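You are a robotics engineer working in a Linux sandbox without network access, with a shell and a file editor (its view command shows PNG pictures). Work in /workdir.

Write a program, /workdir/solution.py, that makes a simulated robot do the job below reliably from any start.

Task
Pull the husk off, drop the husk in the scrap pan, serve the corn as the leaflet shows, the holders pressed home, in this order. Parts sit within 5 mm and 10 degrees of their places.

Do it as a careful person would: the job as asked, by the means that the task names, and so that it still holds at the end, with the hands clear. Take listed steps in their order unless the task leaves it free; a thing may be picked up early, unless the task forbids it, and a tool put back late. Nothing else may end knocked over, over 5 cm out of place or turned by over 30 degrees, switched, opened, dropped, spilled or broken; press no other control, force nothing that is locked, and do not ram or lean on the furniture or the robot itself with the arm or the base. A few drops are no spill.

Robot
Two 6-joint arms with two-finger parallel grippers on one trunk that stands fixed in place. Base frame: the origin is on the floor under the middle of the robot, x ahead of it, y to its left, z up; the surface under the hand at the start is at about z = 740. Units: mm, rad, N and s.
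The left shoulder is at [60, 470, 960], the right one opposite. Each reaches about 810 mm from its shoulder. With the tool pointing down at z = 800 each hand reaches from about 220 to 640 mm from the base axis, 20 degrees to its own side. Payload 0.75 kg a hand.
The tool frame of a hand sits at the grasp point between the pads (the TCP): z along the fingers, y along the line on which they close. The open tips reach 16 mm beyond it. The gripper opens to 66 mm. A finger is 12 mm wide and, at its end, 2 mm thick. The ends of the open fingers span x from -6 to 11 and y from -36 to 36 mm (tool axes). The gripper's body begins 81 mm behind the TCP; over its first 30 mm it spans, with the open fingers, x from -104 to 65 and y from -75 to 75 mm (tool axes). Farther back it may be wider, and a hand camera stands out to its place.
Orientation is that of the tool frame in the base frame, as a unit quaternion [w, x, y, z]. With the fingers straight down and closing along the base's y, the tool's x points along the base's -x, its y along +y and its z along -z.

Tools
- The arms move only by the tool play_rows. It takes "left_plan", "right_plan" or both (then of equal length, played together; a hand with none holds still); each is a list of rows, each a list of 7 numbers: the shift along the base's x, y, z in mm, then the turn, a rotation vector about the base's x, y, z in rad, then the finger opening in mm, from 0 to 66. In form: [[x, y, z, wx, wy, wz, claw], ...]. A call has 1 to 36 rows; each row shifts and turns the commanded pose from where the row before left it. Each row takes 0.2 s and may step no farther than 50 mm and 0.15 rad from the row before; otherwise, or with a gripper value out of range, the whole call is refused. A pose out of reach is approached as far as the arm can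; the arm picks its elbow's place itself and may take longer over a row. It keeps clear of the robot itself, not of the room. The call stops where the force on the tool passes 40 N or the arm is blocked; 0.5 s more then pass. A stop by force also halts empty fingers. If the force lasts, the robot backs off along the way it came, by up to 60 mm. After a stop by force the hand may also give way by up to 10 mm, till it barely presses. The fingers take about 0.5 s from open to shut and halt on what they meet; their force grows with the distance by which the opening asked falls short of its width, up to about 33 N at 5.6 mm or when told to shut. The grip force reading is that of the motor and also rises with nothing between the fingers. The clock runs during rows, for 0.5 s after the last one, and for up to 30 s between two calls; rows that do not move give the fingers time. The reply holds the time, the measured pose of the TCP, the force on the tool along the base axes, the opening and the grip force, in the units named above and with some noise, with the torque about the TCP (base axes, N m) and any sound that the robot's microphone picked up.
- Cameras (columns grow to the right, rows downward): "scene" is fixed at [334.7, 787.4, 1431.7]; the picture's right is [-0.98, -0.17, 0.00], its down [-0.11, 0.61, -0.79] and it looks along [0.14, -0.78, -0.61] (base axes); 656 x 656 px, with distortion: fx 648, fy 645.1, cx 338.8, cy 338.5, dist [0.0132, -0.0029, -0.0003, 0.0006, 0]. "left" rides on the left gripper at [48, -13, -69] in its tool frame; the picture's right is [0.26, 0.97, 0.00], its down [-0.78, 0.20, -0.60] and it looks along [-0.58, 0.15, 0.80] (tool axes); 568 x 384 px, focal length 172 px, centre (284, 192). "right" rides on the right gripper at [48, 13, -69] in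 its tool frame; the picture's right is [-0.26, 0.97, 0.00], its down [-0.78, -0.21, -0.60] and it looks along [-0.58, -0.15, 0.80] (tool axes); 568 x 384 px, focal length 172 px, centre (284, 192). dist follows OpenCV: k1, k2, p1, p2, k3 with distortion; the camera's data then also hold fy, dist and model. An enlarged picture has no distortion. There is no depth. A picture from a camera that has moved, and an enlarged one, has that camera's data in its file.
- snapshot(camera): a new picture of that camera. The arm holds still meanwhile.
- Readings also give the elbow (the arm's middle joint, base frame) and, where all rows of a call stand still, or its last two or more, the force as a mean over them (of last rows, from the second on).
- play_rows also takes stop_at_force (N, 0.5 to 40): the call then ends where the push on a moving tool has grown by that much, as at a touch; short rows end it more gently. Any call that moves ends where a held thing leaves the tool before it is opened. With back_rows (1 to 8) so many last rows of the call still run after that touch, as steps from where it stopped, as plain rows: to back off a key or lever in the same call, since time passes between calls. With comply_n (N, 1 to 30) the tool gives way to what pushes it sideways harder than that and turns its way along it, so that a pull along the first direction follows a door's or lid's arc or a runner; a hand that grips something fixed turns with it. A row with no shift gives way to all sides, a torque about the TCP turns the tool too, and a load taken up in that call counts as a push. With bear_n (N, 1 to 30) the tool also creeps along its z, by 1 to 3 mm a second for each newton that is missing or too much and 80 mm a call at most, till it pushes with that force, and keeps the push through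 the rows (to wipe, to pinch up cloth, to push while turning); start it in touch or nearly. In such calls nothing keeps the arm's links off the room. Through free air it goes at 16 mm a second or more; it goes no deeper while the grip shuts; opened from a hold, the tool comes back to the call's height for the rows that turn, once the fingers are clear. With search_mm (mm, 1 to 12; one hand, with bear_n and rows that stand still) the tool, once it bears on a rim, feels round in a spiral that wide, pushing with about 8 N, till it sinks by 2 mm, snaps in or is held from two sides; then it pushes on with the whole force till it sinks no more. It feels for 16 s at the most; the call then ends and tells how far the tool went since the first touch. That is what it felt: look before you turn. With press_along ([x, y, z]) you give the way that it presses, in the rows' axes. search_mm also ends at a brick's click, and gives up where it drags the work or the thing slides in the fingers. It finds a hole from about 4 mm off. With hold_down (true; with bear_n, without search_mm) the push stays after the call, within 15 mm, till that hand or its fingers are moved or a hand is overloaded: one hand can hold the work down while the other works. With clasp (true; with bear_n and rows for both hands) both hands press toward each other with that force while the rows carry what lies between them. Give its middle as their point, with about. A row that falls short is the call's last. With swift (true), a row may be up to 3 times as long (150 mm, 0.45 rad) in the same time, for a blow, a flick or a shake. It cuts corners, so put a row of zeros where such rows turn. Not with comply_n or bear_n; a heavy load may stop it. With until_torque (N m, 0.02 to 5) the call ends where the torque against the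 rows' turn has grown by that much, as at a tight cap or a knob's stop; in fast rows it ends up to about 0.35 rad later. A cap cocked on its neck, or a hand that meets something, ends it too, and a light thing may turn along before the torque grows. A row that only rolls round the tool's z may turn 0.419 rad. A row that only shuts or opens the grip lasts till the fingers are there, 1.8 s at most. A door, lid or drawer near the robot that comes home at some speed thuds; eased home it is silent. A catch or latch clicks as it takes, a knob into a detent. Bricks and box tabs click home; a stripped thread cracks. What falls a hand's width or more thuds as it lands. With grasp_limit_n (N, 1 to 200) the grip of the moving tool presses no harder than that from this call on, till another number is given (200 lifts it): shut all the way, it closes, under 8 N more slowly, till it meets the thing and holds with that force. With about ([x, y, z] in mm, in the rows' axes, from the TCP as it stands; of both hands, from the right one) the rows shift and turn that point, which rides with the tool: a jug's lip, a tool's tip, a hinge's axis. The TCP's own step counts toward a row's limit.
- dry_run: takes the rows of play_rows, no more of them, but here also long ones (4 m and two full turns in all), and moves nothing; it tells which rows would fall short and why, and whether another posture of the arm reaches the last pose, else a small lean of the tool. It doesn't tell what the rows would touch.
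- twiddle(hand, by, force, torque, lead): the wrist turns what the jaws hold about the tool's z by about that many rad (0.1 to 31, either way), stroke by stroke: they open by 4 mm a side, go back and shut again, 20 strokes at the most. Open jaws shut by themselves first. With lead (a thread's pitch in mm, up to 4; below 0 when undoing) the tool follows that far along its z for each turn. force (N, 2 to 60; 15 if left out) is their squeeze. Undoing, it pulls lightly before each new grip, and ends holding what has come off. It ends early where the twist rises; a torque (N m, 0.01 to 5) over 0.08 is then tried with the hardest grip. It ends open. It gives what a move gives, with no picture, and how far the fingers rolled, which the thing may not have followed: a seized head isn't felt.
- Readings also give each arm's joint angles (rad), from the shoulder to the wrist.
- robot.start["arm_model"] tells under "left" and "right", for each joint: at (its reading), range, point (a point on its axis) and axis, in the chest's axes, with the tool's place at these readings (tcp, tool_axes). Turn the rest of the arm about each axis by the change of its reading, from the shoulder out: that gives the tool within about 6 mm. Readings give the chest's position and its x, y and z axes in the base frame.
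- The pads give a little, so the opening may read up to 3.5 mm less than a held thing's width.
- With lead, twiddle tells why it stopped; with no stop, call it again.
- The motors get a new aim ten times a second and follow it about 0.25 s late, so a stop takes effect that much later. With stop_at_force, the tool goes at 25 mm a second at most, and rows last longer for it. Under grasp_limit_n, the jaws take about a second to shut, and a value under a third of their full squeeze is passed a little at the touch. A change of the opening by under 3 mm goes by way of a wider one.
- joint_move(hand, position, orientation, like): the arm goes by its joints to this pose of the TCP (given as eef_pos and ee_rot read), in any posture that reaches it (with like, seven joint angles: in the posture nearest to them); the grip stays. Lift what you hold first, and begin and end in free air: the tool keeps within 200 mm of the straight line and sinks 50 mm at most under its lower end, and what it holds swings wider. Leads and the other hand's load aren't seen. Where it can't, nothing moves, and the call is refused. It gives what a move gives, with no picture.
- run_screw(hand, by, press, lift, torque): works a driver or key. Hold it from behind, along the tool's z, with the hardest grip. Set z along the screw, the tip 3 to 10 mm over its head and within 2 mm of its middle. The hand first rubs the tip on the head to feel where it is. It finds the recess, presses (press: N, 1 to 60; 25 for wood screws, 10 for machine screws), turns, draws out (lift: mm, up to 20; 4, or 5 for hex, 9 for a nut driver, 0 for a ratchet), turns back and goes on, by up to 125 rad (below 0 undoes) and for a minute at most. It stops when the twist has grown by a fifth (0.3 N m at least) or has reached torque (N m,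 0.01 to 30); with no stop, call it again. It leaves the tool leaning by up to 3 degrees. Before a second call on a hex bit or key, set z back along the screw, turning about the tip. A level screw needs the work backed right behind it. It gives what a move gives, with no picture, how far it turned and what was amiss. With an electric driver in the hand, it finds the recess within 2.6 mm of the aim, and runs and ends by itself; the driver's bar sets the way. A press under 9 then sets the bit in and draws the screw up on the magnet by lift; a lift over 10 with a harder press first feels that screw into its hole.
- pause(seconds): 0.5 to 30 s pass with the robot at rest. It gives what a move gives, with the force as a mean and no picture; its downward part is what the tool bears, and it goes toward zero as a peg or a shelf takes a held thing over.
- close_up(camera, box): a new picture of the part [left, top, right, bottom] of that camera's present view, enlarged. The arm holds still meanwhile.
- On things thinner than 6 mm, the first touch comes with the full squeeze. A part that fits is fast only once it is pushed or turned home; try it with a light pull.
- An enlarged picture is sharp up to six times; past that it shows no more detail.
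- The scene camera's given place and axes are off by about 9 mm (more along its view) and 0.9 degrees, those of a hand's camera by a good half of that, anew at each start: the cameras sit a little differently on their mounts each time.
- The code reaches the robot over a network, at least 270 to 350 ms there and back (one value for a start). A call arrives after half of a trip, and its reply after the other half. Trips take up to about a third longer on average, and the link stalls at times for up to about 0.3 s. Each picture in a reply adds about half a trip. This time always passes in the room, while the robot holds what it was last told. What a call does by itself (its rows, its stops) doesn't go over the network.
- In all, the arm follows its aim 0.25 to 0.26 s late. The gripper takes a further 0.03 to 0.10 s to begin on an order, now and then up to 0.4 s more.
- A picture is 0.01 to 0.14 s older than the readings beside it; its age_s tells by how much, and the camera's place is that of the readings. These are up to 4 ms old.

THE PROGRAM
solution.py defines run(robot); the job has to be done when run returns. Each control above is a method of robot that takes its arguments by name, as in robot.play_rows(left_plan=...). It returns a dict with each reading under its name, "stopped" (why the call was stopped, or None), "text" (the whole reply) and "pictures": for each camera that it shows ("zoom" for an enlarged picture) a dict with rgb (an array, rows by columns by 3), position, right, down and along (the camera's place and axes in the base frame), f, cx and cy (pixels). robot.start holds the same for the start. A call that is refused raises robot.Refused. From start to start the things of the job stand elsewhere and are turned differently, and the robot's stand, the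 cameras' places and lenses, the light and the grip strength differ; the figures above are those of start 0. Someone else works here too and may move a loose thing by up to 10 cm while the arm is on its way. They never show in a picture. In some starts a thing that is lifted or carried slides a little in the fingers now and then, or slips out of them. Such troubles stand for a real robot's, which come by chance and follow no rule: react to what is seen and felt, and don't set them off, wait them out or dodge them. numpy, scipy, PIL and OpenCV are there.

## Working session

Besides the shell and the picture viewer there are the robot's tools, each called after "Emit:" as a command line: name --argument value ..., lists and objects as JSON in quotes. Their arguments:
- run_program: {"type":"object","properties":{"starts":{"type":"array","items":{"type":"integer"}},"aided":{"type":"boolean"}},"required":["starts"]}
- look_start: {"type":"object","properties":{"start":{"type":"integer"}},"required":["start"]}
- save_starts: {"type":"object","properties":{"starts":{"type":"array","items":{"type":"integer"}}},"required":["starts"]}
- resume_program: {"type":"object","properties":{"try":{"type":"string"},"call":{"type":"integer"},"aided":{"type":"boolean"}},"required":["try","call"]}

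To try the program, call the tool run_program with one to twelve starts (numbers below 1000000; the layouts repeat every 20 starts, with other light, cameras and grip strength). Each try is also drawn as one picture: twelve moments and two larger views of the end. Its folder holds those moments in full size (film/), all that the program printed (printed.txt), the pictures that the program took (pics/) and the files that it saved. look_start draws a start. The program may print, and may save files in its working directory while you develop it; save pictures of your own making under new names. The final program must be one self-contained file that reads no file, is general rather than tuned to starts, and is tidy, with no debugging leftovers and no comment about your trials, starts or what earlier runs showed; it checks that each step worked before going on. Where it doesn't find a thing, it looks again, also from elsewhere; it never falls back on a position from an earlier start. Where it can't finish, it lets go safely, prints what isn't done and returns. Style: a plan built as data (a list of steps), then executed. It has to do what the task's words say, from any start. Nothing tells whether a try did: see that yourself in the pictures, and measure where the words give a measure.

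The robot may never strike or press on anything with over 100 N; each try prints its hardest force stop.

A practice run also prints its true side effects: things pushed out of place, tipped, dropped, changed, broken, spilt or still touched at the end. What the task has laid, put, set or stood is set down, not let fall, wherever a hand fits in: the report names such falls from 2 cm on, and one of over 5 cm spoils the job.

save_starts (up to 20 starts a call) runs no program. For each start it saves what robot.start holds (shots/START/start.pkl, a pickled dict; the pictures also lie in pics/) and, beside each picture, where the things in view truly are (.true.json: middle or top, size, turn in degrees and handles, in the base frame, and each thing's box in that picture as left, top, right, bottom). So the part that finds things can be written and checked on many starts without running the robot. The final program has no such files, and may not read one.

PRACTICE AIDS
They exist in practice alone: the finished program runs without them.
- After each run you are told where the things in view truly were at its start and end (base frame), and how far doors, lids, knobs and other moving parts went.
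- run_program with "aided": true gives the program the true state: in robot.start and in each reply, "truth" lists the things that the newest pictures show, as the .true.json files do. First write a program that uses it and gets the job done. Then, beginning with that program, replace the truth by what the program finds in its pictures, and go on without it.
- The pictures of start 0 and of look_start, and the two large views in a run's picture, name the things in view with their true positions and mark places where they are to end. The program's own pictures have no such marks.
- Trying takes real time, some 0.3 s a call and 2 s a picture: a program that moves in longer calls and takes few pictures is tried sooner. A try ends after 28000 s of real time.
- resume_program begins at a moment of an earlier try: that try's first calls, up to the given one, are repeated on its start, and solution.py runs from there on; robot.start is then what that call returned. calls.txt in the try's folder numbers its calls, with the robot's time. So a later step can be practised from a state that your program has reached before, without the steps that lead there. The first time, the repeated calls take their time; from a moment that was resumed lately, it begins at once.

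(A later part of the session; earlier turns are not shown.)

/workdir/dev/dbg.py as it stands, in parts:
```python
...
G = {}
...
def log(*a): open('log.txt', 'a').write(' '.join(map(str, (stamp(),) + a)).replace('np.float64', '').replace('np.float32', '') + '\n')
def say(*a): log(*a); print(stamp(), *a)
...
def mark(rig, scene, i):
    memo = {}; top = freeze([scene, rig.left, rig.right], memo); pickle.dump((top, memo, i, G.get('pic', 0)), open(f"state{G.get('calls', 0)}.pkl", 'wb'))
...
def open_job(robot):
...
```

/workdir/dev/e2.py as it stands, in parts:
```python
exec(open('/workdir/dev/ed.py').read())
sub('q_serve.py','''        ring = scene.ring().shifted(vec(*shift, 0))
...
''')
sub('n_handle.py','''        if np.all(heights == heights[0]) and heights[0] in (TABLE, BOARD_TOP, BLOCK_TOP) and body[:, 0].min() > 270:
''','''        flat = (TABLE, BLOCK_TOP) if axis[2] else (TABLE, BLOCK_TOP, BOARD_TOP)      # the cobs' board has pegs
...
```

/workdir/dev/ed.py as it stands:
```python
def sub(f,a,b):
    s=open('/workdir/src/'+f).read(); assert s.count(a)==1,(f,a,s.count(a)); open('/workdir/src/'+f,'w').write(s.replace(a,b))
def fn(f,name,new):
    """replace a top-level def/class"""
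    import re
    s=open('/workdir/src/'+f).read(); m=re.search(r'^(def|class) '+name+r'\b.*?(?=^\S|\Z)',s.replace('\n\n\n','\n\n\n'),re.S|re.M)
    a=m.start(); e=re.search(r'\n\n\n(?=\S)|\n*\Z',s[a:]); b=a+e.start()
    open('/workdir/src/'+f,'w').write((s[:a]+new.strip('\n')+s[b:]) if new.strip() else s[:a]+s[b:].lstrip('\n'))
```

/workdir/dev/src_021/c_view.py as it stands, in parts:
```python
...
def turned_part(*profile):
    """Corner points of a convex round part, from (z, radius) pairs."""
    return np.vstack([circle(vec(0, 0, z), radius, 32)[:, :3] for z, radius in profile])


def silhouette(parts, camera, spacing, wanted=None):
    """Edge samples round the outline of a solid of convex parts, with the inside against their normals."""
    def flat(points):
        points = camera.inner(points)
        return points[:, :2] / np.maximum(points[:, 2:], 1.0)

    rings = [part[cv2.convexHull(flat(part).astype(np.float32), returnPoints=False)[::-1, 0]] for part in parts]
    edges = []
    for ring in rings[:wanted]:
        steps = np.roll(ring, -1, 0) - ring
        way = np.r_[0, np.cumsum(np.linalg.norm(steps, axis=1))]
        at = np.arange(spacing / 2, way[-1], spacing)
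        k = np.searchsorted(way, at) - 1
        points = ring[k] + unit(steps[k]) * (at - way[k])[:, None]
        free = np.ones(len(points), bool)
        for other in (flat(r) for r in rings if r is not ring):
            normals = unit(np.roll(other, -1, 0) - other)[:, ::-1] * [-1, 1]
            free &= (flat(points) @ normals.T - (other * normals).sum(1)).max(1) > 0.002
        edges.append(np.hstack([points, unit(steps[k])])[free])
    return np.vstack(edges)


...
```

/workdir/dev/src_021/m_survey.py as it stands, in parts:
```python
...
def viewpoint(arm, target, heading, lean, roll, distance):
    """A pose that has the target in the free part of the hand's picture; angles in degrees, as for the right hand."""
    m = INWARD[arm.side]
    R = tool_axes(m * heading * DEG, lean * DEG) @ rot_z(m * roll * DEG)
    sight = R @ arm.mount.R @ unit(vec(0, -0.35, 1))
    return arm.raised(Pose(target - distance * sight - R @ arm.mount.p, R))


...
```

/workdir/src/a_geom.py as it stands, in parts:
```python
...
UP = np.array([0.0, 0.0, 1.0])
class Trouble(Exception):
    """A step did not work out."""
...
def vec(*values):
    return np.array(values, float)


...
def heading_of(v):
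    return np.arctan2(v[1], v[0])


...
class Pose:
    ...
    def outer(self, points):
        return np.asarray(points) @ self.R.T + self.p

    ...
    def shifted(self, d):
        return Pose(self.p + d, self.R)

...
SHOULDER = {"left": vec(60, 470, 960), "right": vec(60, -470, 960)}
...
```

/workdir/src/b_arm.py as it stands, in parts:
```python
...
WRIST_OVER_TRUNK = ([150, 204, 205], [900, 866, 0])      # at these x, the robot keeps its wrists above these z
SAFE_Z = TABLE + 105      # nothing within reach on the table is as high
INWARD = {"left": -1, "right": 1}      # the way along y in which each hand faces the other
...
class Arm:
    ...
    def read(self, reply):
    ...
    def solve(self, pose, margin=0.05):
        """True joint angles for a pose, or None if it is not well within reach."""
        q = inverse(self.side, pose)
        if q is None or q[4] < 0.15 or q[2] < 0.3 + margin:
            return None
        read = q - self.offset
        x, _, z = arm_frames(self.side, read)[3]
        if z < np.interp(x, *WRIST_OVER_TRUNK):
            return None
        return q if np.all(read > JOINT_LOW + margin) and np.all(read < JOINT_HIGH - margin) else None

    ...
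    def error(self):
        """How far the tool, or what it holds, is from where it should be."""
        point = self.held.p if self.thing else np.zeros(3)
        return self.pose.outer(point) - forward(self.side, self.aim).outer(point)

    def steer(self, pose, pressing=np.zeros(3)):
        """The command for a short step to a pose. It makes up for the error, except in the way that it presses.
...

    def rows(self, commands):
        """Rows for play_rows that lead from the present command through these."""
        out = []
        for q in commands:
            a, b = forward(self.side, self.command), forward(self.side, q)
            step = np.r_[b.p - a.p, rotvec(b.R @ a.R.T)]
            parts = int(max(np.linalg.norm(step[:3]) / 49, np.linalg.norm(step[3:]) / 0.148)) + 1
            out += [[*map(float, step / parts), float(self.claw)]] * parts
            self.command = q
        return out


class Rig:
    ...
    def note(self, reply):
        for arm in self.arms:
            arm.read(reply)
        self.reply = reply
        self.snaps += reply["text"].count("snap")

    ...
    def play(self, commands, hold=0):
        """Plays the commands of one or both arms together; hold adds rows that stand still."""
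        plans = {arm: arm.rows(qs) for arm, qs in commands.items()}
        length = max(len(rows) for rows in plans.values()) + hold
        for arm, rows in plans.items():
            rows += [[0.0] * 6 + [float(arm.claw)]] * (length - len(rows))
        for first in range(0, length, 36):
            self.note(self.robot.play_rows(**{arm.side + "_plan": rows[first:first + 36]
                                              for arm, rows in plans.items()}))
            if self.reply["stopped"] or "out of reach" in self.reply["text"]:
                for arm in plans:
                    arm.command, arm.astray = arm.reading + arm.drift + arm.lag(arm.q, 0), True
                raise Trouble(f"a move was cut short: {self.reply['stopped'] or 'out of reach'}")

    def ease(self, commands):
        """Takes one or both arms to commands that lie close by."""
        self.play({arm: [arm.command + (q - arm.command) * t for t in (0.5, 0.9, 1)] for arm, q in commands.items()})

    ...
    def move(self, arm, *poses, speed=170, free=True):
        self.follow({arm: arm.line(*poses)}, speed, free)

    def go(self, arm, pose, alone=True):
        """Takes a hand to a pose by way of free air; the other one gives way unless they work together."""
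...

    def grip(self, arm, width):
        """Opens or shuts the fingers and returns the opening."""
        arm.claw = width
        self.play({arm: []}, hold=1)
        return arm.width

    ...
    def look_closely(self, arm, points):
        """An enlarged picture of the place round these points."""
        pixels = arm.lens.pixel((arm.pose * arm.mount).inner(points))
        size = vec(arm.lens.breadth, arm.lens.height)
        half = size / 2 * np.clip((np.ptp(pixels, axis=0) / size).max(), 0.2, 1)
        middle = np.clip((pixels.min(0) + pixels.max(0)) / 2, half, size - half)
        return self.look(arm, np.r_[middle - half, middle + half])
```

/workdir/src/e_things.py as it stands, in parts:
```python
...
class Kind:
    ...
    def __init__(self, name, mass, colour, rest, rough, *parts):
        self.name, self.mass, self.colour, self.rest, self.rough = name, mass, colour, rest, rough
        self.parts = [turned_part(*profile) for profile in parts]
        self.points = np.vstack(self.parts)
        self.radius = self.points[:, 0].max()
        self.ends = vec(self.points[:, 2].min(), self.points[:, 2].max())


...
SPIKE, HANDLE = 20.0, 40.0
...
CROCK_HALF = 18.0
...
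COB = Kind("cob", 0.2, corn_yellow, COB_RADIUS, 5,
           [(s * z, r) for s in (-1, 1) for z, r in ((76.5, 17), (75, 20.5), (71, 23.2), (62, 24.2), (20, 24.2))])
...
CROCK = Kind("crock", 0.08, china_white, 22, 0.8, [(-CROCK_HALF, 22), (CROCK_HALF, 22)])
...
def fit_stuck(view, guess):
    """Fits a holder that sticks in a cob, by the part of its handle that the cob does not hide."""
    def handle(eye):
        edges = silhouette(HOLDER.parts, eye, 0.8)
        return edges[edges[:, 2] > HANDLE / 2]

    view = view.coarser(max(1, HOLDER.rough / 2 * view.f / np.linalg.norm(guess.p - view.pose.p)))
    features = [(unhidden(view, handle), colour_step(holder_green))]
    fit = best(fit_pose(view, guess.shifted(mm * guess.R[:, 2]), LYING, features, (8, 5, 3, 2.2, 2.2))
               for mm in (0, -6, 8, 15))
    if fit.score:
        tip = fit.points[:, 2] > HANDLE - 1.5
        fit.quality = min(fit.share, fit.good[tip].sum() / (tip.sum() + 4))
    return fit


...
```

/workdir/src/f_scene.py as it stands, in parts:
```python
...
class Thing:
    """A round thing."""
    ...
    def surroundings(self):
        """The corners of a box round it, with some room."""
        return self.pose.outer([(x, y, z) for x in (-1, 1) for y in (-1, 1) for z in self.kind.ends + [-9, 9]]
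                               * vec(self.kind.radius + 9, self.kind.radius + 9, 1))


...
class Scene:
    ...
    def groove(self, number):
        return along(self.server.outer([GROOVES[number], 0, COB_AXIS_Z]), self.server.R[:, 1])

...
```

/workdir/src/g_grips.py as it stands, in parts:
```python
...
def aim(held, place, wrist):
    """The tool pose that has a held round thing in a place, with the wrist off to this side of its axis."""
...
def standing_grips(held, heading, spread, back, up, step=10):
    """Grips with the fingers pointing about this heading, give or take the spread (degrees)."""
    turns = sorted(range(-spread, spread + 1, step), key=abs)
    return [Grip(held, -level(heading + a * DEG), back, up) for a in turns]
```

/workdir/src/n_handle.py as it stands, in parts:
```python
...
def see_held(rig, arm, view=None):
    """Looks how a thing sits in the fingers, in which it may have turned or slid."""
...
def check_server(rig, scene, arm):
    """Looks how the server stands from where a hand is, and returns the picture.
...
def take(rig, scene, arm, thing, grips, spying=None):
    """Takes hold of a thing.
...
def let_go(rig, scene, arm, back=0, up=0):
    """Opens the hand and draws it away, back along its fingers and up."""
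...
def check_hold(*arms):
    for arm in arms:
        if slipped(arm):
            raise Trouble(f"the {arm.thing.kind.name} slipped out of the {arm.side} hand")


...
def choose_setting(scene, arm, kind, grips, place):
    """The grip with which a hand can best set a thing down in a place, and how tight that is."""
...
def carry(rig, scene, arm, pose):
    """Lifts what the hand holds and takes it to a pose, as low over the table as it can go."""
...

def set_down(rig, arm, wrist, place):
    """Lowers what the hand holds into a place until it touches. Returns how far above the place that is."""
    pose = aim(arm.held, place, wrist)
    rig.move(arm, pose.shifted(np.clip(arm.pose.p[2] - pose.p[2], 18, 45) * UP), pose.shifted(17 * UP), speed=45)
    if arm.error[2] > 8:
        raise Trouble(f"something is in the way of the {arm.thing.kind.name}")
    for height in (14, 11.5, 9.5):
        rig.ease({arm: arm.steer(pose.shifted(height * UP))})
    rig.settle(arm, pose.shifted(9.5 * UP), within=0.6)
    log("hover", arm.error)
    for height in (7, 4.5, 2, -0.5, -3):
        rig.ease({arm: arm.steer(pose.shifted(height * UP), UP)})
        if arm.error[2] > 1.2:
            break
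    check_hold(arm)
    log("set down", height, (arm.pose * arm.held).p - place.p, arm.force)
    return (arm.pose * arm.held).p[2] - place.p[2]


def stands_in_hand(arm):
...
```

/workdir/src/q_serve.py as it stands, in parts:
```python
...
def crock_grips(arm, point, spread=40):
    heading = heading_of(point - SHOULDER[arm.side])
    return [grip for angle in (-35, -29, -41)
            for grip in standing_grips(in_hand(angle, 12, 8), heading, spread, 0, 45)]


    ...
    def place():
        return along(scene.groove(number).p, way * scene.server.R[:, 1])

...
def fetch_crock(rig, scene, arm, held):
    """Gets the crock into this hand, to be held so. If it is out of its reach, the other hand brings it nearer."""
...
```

View /workdir/dev/m1.png

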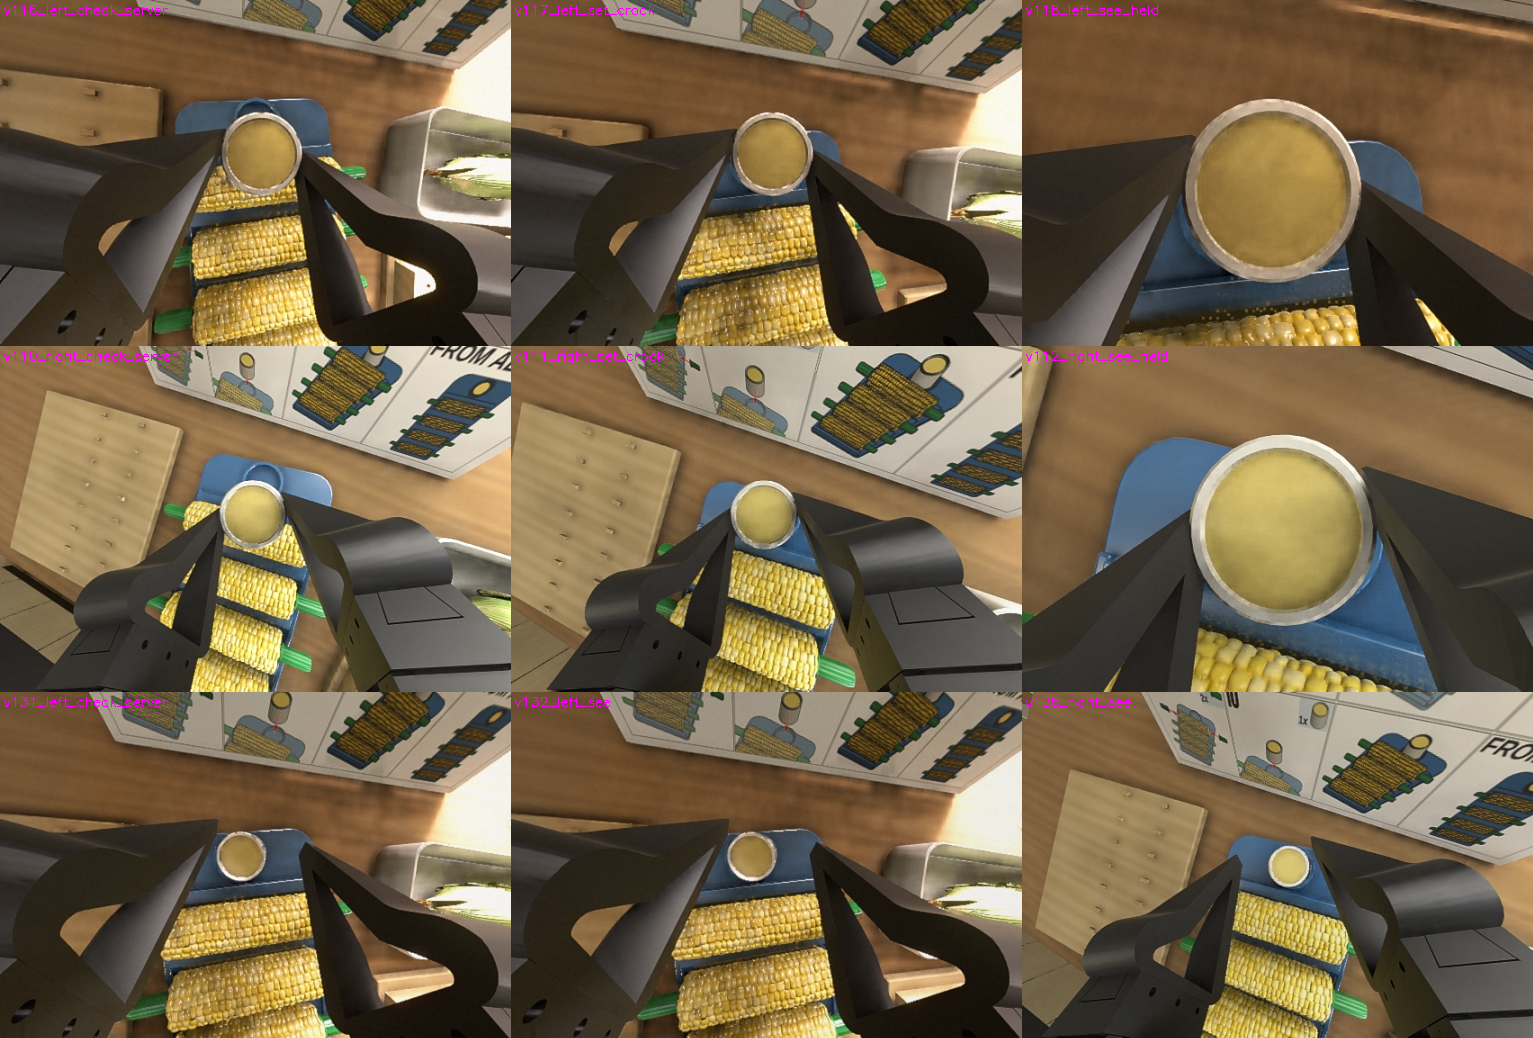

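```bash
cd /workdir; cat > /tmp/e1.py <<'EOF'
exec(open('/workdir/dev/ed.py').read())
sub('e_things.py','tip = fit.points[:, 2] > HANDLE - 1.5','tip = fit.points[:, 2] > HANDLE - 5.1')
sub('e_things.py','''        self.points = np.vstack(self.parts)
''','''        self.points = np.vstack([turned_part(*filled_in(profile)) for profile in parts])
''')
sub('c_view.py','''def silhouette(parts''','''def filled_in(profile):
    """The profile with a (z, radius) pair at least every 10 mm."""
    z, radius = np.array(sorted(profile)).T
    return [(at, np.interp(at, z, radius)) for at in np.union1d(z, np.arange(z[0], z[-1], 10))]


def silhouette(parts''')
sub('b_arm.py','''        if z < np.interp(x, *WRIST_OVER_TRUNK):
            return None
''','''        if z < np.interp(x, *WRIST_OVER_TRUNK) or np.all(pose.outer(HEEL)[[0, 2]] < TRUNK_CORNER):
            return None
''')
sub('b_arm.py','''SAFE_Z =''','''HEEL, TRUNK_CORNER = vec(-104, 0, -100), (208, 835)      # it keeps this point of a hand beyond this x or this z
SAFE_Z =''')
sub('b_arm.py','''    def grip(self, arm, width):''','''    def feel_for_seat(self, arm):
        """Lets a hand press down lightly and feel round until what it holds sinks into its seat."""
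        still = [[0.0] * 6 + [float(arm.claw)]] * 2
        self.note(self.robot.play_rows(**{arm.side + "_plan": still}, bear_n=8, search_mm=5, press_along=[0, 0, -1]))
        log("FEEL", self.reply["text"][:600])
        arm.lose_track()

    def grip(self, arm, width):''')
sub('b_arm.py','''                    arm.command, arm.astray = arm.reading + arm.drift + arm.lag(arm.q, 0), True
''','''                    arm.lose_track()
''')
sub('b_arm.py','''    def rows(self, commands):''','''    def lose_track(self):
        """The robot has changed its command by itself, which can now only be guessed."""
        self.command, self.astray = self.reading + self.drift + self.lag(self.q, 0), True

    def rows(self, commands):''')
fn('n_handle.py','set_down','''
def set_down(rig, arm, wrist, place):
    """Lowers what the hand holds into a place until it touches. Returns how far above the place that is."""
    pose = aim(arm.held, place, wrist)
    rig.move(arm, pose.shifted(np.clip(arm.pose.p[2] - pose.p[2], 22, 45) * UP), pose.shifted(21 * UP), speed=45)
    if arm.error[2] > 8:
        raise Trouble(f"something is in the way of the {arm.thing.kind.name}")
    least_lag = arm.error[2]
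    for height in (18.5, 16, *range(14, -9, -2)):
        rig.ease({arm: arm.steer(pose.shifted(height * UP), UP)})
        lag = arm.error[2]
        least_lag = min(least_lag, lag)
        log("down", height, arm.error, arm.force)
        if height + lag < -3 or lag - least_lag > (1.6 if height + lag < 3.5 else 4):
            break
    check_hold(arm)
    log("set down", height, (arm.pose * arm.held).p - place.p, arm.force)
    return height + lag
''')
EOF
python3 /tmp/e1.py
cat > dev/r2.py <<'EOF'
def crock_test(rig, scene):
    ring = scene.ring()
    trial = copy.copy(scene); trial.things = [Thing(COB, scene.groove(n)) for n in (2, 3)]
    settings = {arm: choose_setting(trial, arm, CROCK, crock_grips(arm, ring.p), ring) for arm in rig.arms}
    arm = min(rig.arms, key=lambda arm: settings[arm][1] + 25 * (arm is rig.left))
    grip = settings[arm][0]; log('by', arm.side)
    fetch_crock(rig, scene, arm, grip.held)
    for shift in ((0, 0), (3, 0), (-3, 0), (0, 3), (0, 0)):
        log('TRY', shift)
        carry(rig, scene, arm, aim(arm.held, scene.ring(), grip.wrist).shifted(60 * UP + 82 * grip.wrist))
        check_server(rig, scene, arm)
        rig.look_closely(arm, scene.ring().outer(turned_part((-CROCK_HALF, 45))))
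        see_held(rig, arm)
        rig.move(arm, aim(arm.held, scene.ring(), grip.wrist).shifted(60 * UP), speed=80)
        above = set_down(rig, arm, grip.wrist, scene.ring().shifted(vec(*shift, 0)))
        if above > 4.5:
            rig.feel_for_seat(arm)
            log('after feel', (arm.pose * arm.held).p - scene.ring().p, arm.force)
        crock = let_go(rig, scene, arm, up=50)
        crock.pose = scene.ring()
        rig.look_closely(arm, crock.surroundings())
        rig.go(arm, viewpoint(arm, scene.ring().p, 60, 50, 0, 200))
        rig.look_closely(arm, crock.surroundings())
        log('truth', [(t['name'], t['centre'], t.get('tilt')) for t in G['truth'] if 'crock' in t['name'] or 'server' in t['name']])
        take(rig, scene, arm, crock, lambda place: standing_grips(grip.held, heading_of(place.p - SHOULDER[arm.side]), 40, 0, 45))
def run(robot):
    rig, scene, index = open_job(robot)
    for name, action in (('ready', get_ready), ('right', survey_right), ('left', survey_left), ('room', make_room), ('crock', crock_test)):
        mark(rig, scene, index); log('=====', name)
        try: action(rig, scene)
        except Exception as e:
            log(traceback.format_exc()); say('CRASH', name, repr(e)[:150]); return
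EOF
dev/mk.sh dev/r2.py
```

```text
2535 solution.py
```

Emit:
run_program --starts '[64,65,67,61]' --aided true

```text
start 64: the program ran to its end; ended at 503 s after 208 calls; force stops 0; side effects: cob butter is still touched; picture: runs/028_start64/film.png
truly, at the start (base frame, mm): husk middle [326.0, 312.0, 778.0], turned -88.0 degrees; scrap pan inside top [521.0, -291.0, 744.0], turned 94.0 degrees; corn server middle [441.0, -19.0, 749.0], turned -82.0 degrees; trimmed cob middle [330.0, 245.0, 778.0], turned 94.0 degrees; trimmed cob middle [406.0, 258.0, 774.0], turned -92.0 degrees; trimmed cob middle [483.0, 262.0, 774.0], turned -92.0 degrees; trimmed cob middle [560.0, 266.0, 774.0], turned -93.0 degrees; butter crock middle [365.0, -388.0, 770.0], turned -90.0 degrees; corn holder middle [341.0, -185.0, 786.0], turned -90.0 degrees; corn holder middle [341.0, -231.0, 786.0], turned -90.0 degrees; corn holder middle [341.0, -277.0, 786.0], turned -90.0 degrees; corn holder middle [341.0, -323.0, 786.0], turned -90.0 degrees; corn holder middle [389.0, -185.0, 786.0], turned -90.0 degrees; corn holder middle [389.0, -231.0, 786.0], turned -90.0 degrees; corn holder middle [389.0, -277.0, 786.0], turned -90.0 degrees; corn holder middle [389.0, -323.0, 786.0], turned -90.0 degrees
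truly, at the end (base frame, mm): husk middle [326.0, 312.0, 778.0], turned -88.0 degrees; corn server middle [433.0, 3.0, 749.0], turned -83.0 degrees; trimmed cob middle [330.0, 245.0, 778.0], turned 94.0 degrees; trimmed cob middle [406.0, 258.0, 774.0], turned -92.0 degrees; trimmed cob middle [483.0, 262.0, 774.0], turned -92.0 degrees; trimmed cob middle [560.0, 266.0, 774.0], turned -93.0 degrees; butter crock middle [565.0, 21.0, 766.0], turned -112.0 degrees; corn holder middle [341.0, -185.0, 786.0], turned -90.0 degrees; corn holder middle [341.0, -231.0, 786.0], turned -90.0 degrees; corn holder middle [341.0, -277.0, 786.0], turned -90.0 degrees; corn holder middle [341.0, -323.0, 786.0], turned -90.0 degrees; corn holder middle [389.0, -185.0, 786.0], turned -90.0 degrees; corn holder middle [389.0, -231.0, 786.0], turned -90.0 degrees; corn holder middle [389.0, -277.0, 786.0], turned -90.0 degrees; corn holder middle [389.0, -323.0, 786.0], turned -90.0 degrees; serving leaflet middle [746.0, 30.0, 873.0], turned -90.0 degrees

start 65: the program ran to its end; ended at 134 s after 61 calls; force stops 0; side effects: cob butter is still touched; picture: runs/028_start65/film.png
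truly, at the start (base frame, mm): husk middle [330.0, 315.0, 778.0], turned -91.0 degrees; scrap pan inside top [529.0, -263.0, 744.0], turned 87.0 degrees; corn server middle [441.0, 15.0, 749.0], turned -81.0 degrees; trimmed cob middle [330.0, 248.0, 778.0], turned 91.0 degrees; trimmed cob middle [407.0, 257.0, 774.0], turned -95.0 degrees; trimmed cob middle [484.0, 257.0, 774.0], turned -95.0 degrees; trimmed cob middle [561.0, 257.0, 774.0], turned -96.0 degrees; butter crock middle [376.0, -374.0, 770.0], turned -86.0 degrees; corn holder middle [338.0, -173.0, 786.0], turned -86.0 degrees; corn holder middle [341.0, -219.0, 786.0], turned -86.0 degrees; corn holder middle [344.0, -264.0, 786.0], turned -86.0 degrees; corn holder middle [347.0, -310.0, 786.0], turned -86.0 degrees; corn holder middle [386.0, -170.0, 786.0], turned -86.0 degrees; corn holder middle [389.0, -215.0, 786.0], turned -86.0 degrees; corn holder middle [392.0, -261.0, 786.0], turned -86.0 degrees; corn holder middle [395.0, -307.0, 786.0], turned -86.0 degrees
truly, at the end (base frame, mm): husk middle [330.0, 315.0, 778.0], turned -91.0 degrees; corn server middle [438.0, 24.0, 749.0], turned -81.0 degrees; trimmed cob middle [330.0, 248.0, 778.0], turned 91.0 degrees; trimmed cob middle [407.0, 257.0, 774.0], turned -95.0 degrees; trimmed cob middle [484.0, 257.0, 774.0], turned -95.0 degrees; trimmed cob middle [561.0, 257.0, 774.0], turned -96.0 degrees; butter crock middle [376.0, -374.0, 770.0], turned -87.0 degrees; corn holder middle [338.0, -173.0, 786.0], turned -86.0 degrees; corn holder middle [341.0, -219.0, 786.0], turned -86.0 degrees; corn holder middle [344.0, -264.0, 786.0], turned -86.0 degrees; corn holder middle [347.0, -310.0, 786.0], turned -86.0 degrees;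 corn holder middle [386.0, -170.0, 786.0], turned -86.0 degrees; corn holder middle [389.0, -215.0, 786.0], turned -86.0 degrees; corn holder middle [392.0, -261.0, 786.0], turned -86.0 degrees; corn holder middle [395.0, -307.0, 786.0], turned -86.0 degrees; holder board middle [369.0, -276.0, 758.0], turned -86.0 degrees
[134s #61] CRASH crock Trouble('there is no place to set the crock down')

start 67: the program ran to its end; ended at 516 s after 212 calls; force stops 0; side effects: cob butter is still touched; picture: runs/028_start67/film.png
truly, at the start (base frame, mm): husk middle [330.0, 315.0, 778.0], turned -91.0 degrees; scrap pan inside top [528.0, -280.0, 744.0], turned 89.0 degrees; corn server middle [451.0, 12.0, 749.0], turned -75.0 degrees; trimmed cob middle [330.0, 248.0, 778.0], turned 91.0 degrees; trimmed cob middle [407.0, 257.0, 774.0], turned -95.0 degrees; trimmed cob middle [484.0, 257.0, 774.0], turned -95.0 degrees; trimmed cob middle [561.0, 257.0, 774.0], turned -96.0 degrees; butter crock middle [352.0, -391.0, 770.0], turned -94.0 degrees; corn holder middle [344.0, -187.0, 786.0], turned -94.0 degrees; corn holder middle [341.0, -233.0, 786.0], turned -94.0 degrees; corn holder middle [337.0, -279.0, 786.0], turned -94.0 degrees; corn holder middle [334.0, -325.0, 786.0], turned -94.0 degrees; corn holder middle [392.0, -191.0, 786.0], turned -94.0 degrees; corn holder middle [389.0, -237.0, 786.0], turned -94.0 degrees; corn holder middle [385.0, -283.0, 786.0], turned -94.0 degrees; corn holder middle [381.0, -328.0, 786.0], turned -94.0 degrees
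truly, at the end (base frame, mm): husk middle [330.0, 315.0, 778.0], turned -91.0 degrees; scrap pan inside top [528.0, -280.0, 744.0], turned 89.0 degrees; corn server middle [449.0, 13.0, 749.0], turned -75.0 degrees; trimmed cob middle [330.0, 248.0, 778.0], turned 91.0 degrees; trimmed cob middle [407.0, 257.0, 774.0], turned -95.0 degrees; trimmed cob middle [484.0, 257.0, 774.0], turned -95.0 degrees; trimmed cob middle [561.0, 257.0, 774.0], turned -96.0 degrees; butter crock middle [578.0, 47.0, 766.0], turned -154.0 degrees; corn holder middle [344.0, -187.0, 786.0], turned -94.0 degrees; corn holder middle [341.0, -233.0, 786.0], turned -94.0 degrees; corn holder middle [337.0, -279.0, 786.0], turned -94.0 degrees; corn holder middle [334.0, -325.0, 786.0], turned -94.0 degrees; corn holder middle [392.0, -191.0, 786.0], turned -94.0 degrees; corn holder middle [389.0, -237.0, 786.0], turned -94.0 degrees; corn holder middle [385.0, -283.0, 786.0], turned -94.0 degrees; corn holder middle [381.0, -328.0, 786.0], turned -94.0 degrees

start 61: the program ran to its end; ended at 273 s after 115 calls; force stops 0; side effects: none; picture: runs/028_start61/film.png
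truly, at the start (base frame, mm): husk middle [336.0, 329.0, 778.0], turned -96.0 degrees; scrap pan inside top [527.0, -286.0, 744.0], turned 80.0 degrees; corn server middle [455.0, 10.0, 749.0], turned -94.0 degrees; trimmed cob middle [330.0, 262.0, 778.0], turned 86.0 degrees; trimmed cob middle [408.0, 265.0, 774.0], turned -100.0 degrees; trimmed cob middle [484.0, 258.0, 774.0], turned -100.0 degrees; trimmed cob middle [561.0, 252.0, 774.0], turned -100.0 degrees; butter crock middle [354.0, -389.0, 770.0], turned -93.0 degrees; corn holder middle [341.0, -185.0, 786.0], turned -93.0 degrees; corn holder middle [339.0, -231.0, 786.0], turned -93.0 degrees; corn holder middle [336.0, -277.0, 786.0], turned -93.0 degrees; corn holder middle [334.0, -323.0, 786.0], turned -93.0 degrees; corn holder middle [389.0, -188.0, 786.0], turned -93.0 degrees; corn holder middle [387.0, -234.0, 786.0], turned -93.0 degrees; corn holder middle [384.0, -279.0, 786.0], turned -93.0 degrees; corn holder middle [382.0, -325.0, 786.0], turned -93.0 degrees
truly, at the end (base frame, mm): husk middle [336.0, 329.0, 778.0], turned -96.0 degrees; corn server middle [455.0, 10.0, 749.0], turned -94.0 degrees; trimmed cob middle [330.0, 262.0, 778.0], turned 86.0 degrees; trimmed cob middle [408.0, 265.0, 774.0], turned -100.0 degrees; trimmed cob middle [484.0, 258.0, 774.0], turned -100.0 degrees; trimmed cob middle [561.0, 252.0, 774.0], turned -100.0 degrees; butter crock middle [590.0, 2.0, 766.0], turned -89.0 degrees; corn holder middle [341.0, -185.0, 786.0], turned -93.0 degrees; corn holder middle [339.0, -231.0, 786.0], turned -93.0 degrees; corn holder middle [336.0, -277.0, 786.0], turned -93.0 degrees; corn holder middle [334.0, -323.0, 786.0], turned -93.0 degrees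; corn holder middle [389.0, -188.0, 786.0], turned -93.0 degrees; corn holder middle [387.0, -234.0, 786.0], turned -93.0 degrees; corn holder middle [384.0, -279.0, 786.0], turned -93.0 degrees; corn holder middle [382.0, -325.0, 786.0], turned -93.0 degrees; serving leaflet middle [786.0, 32.0, 873.0], turned -94.0 degrees
[273s #115] CRASH crock Trouble('a move was cut short: out of reach')
```

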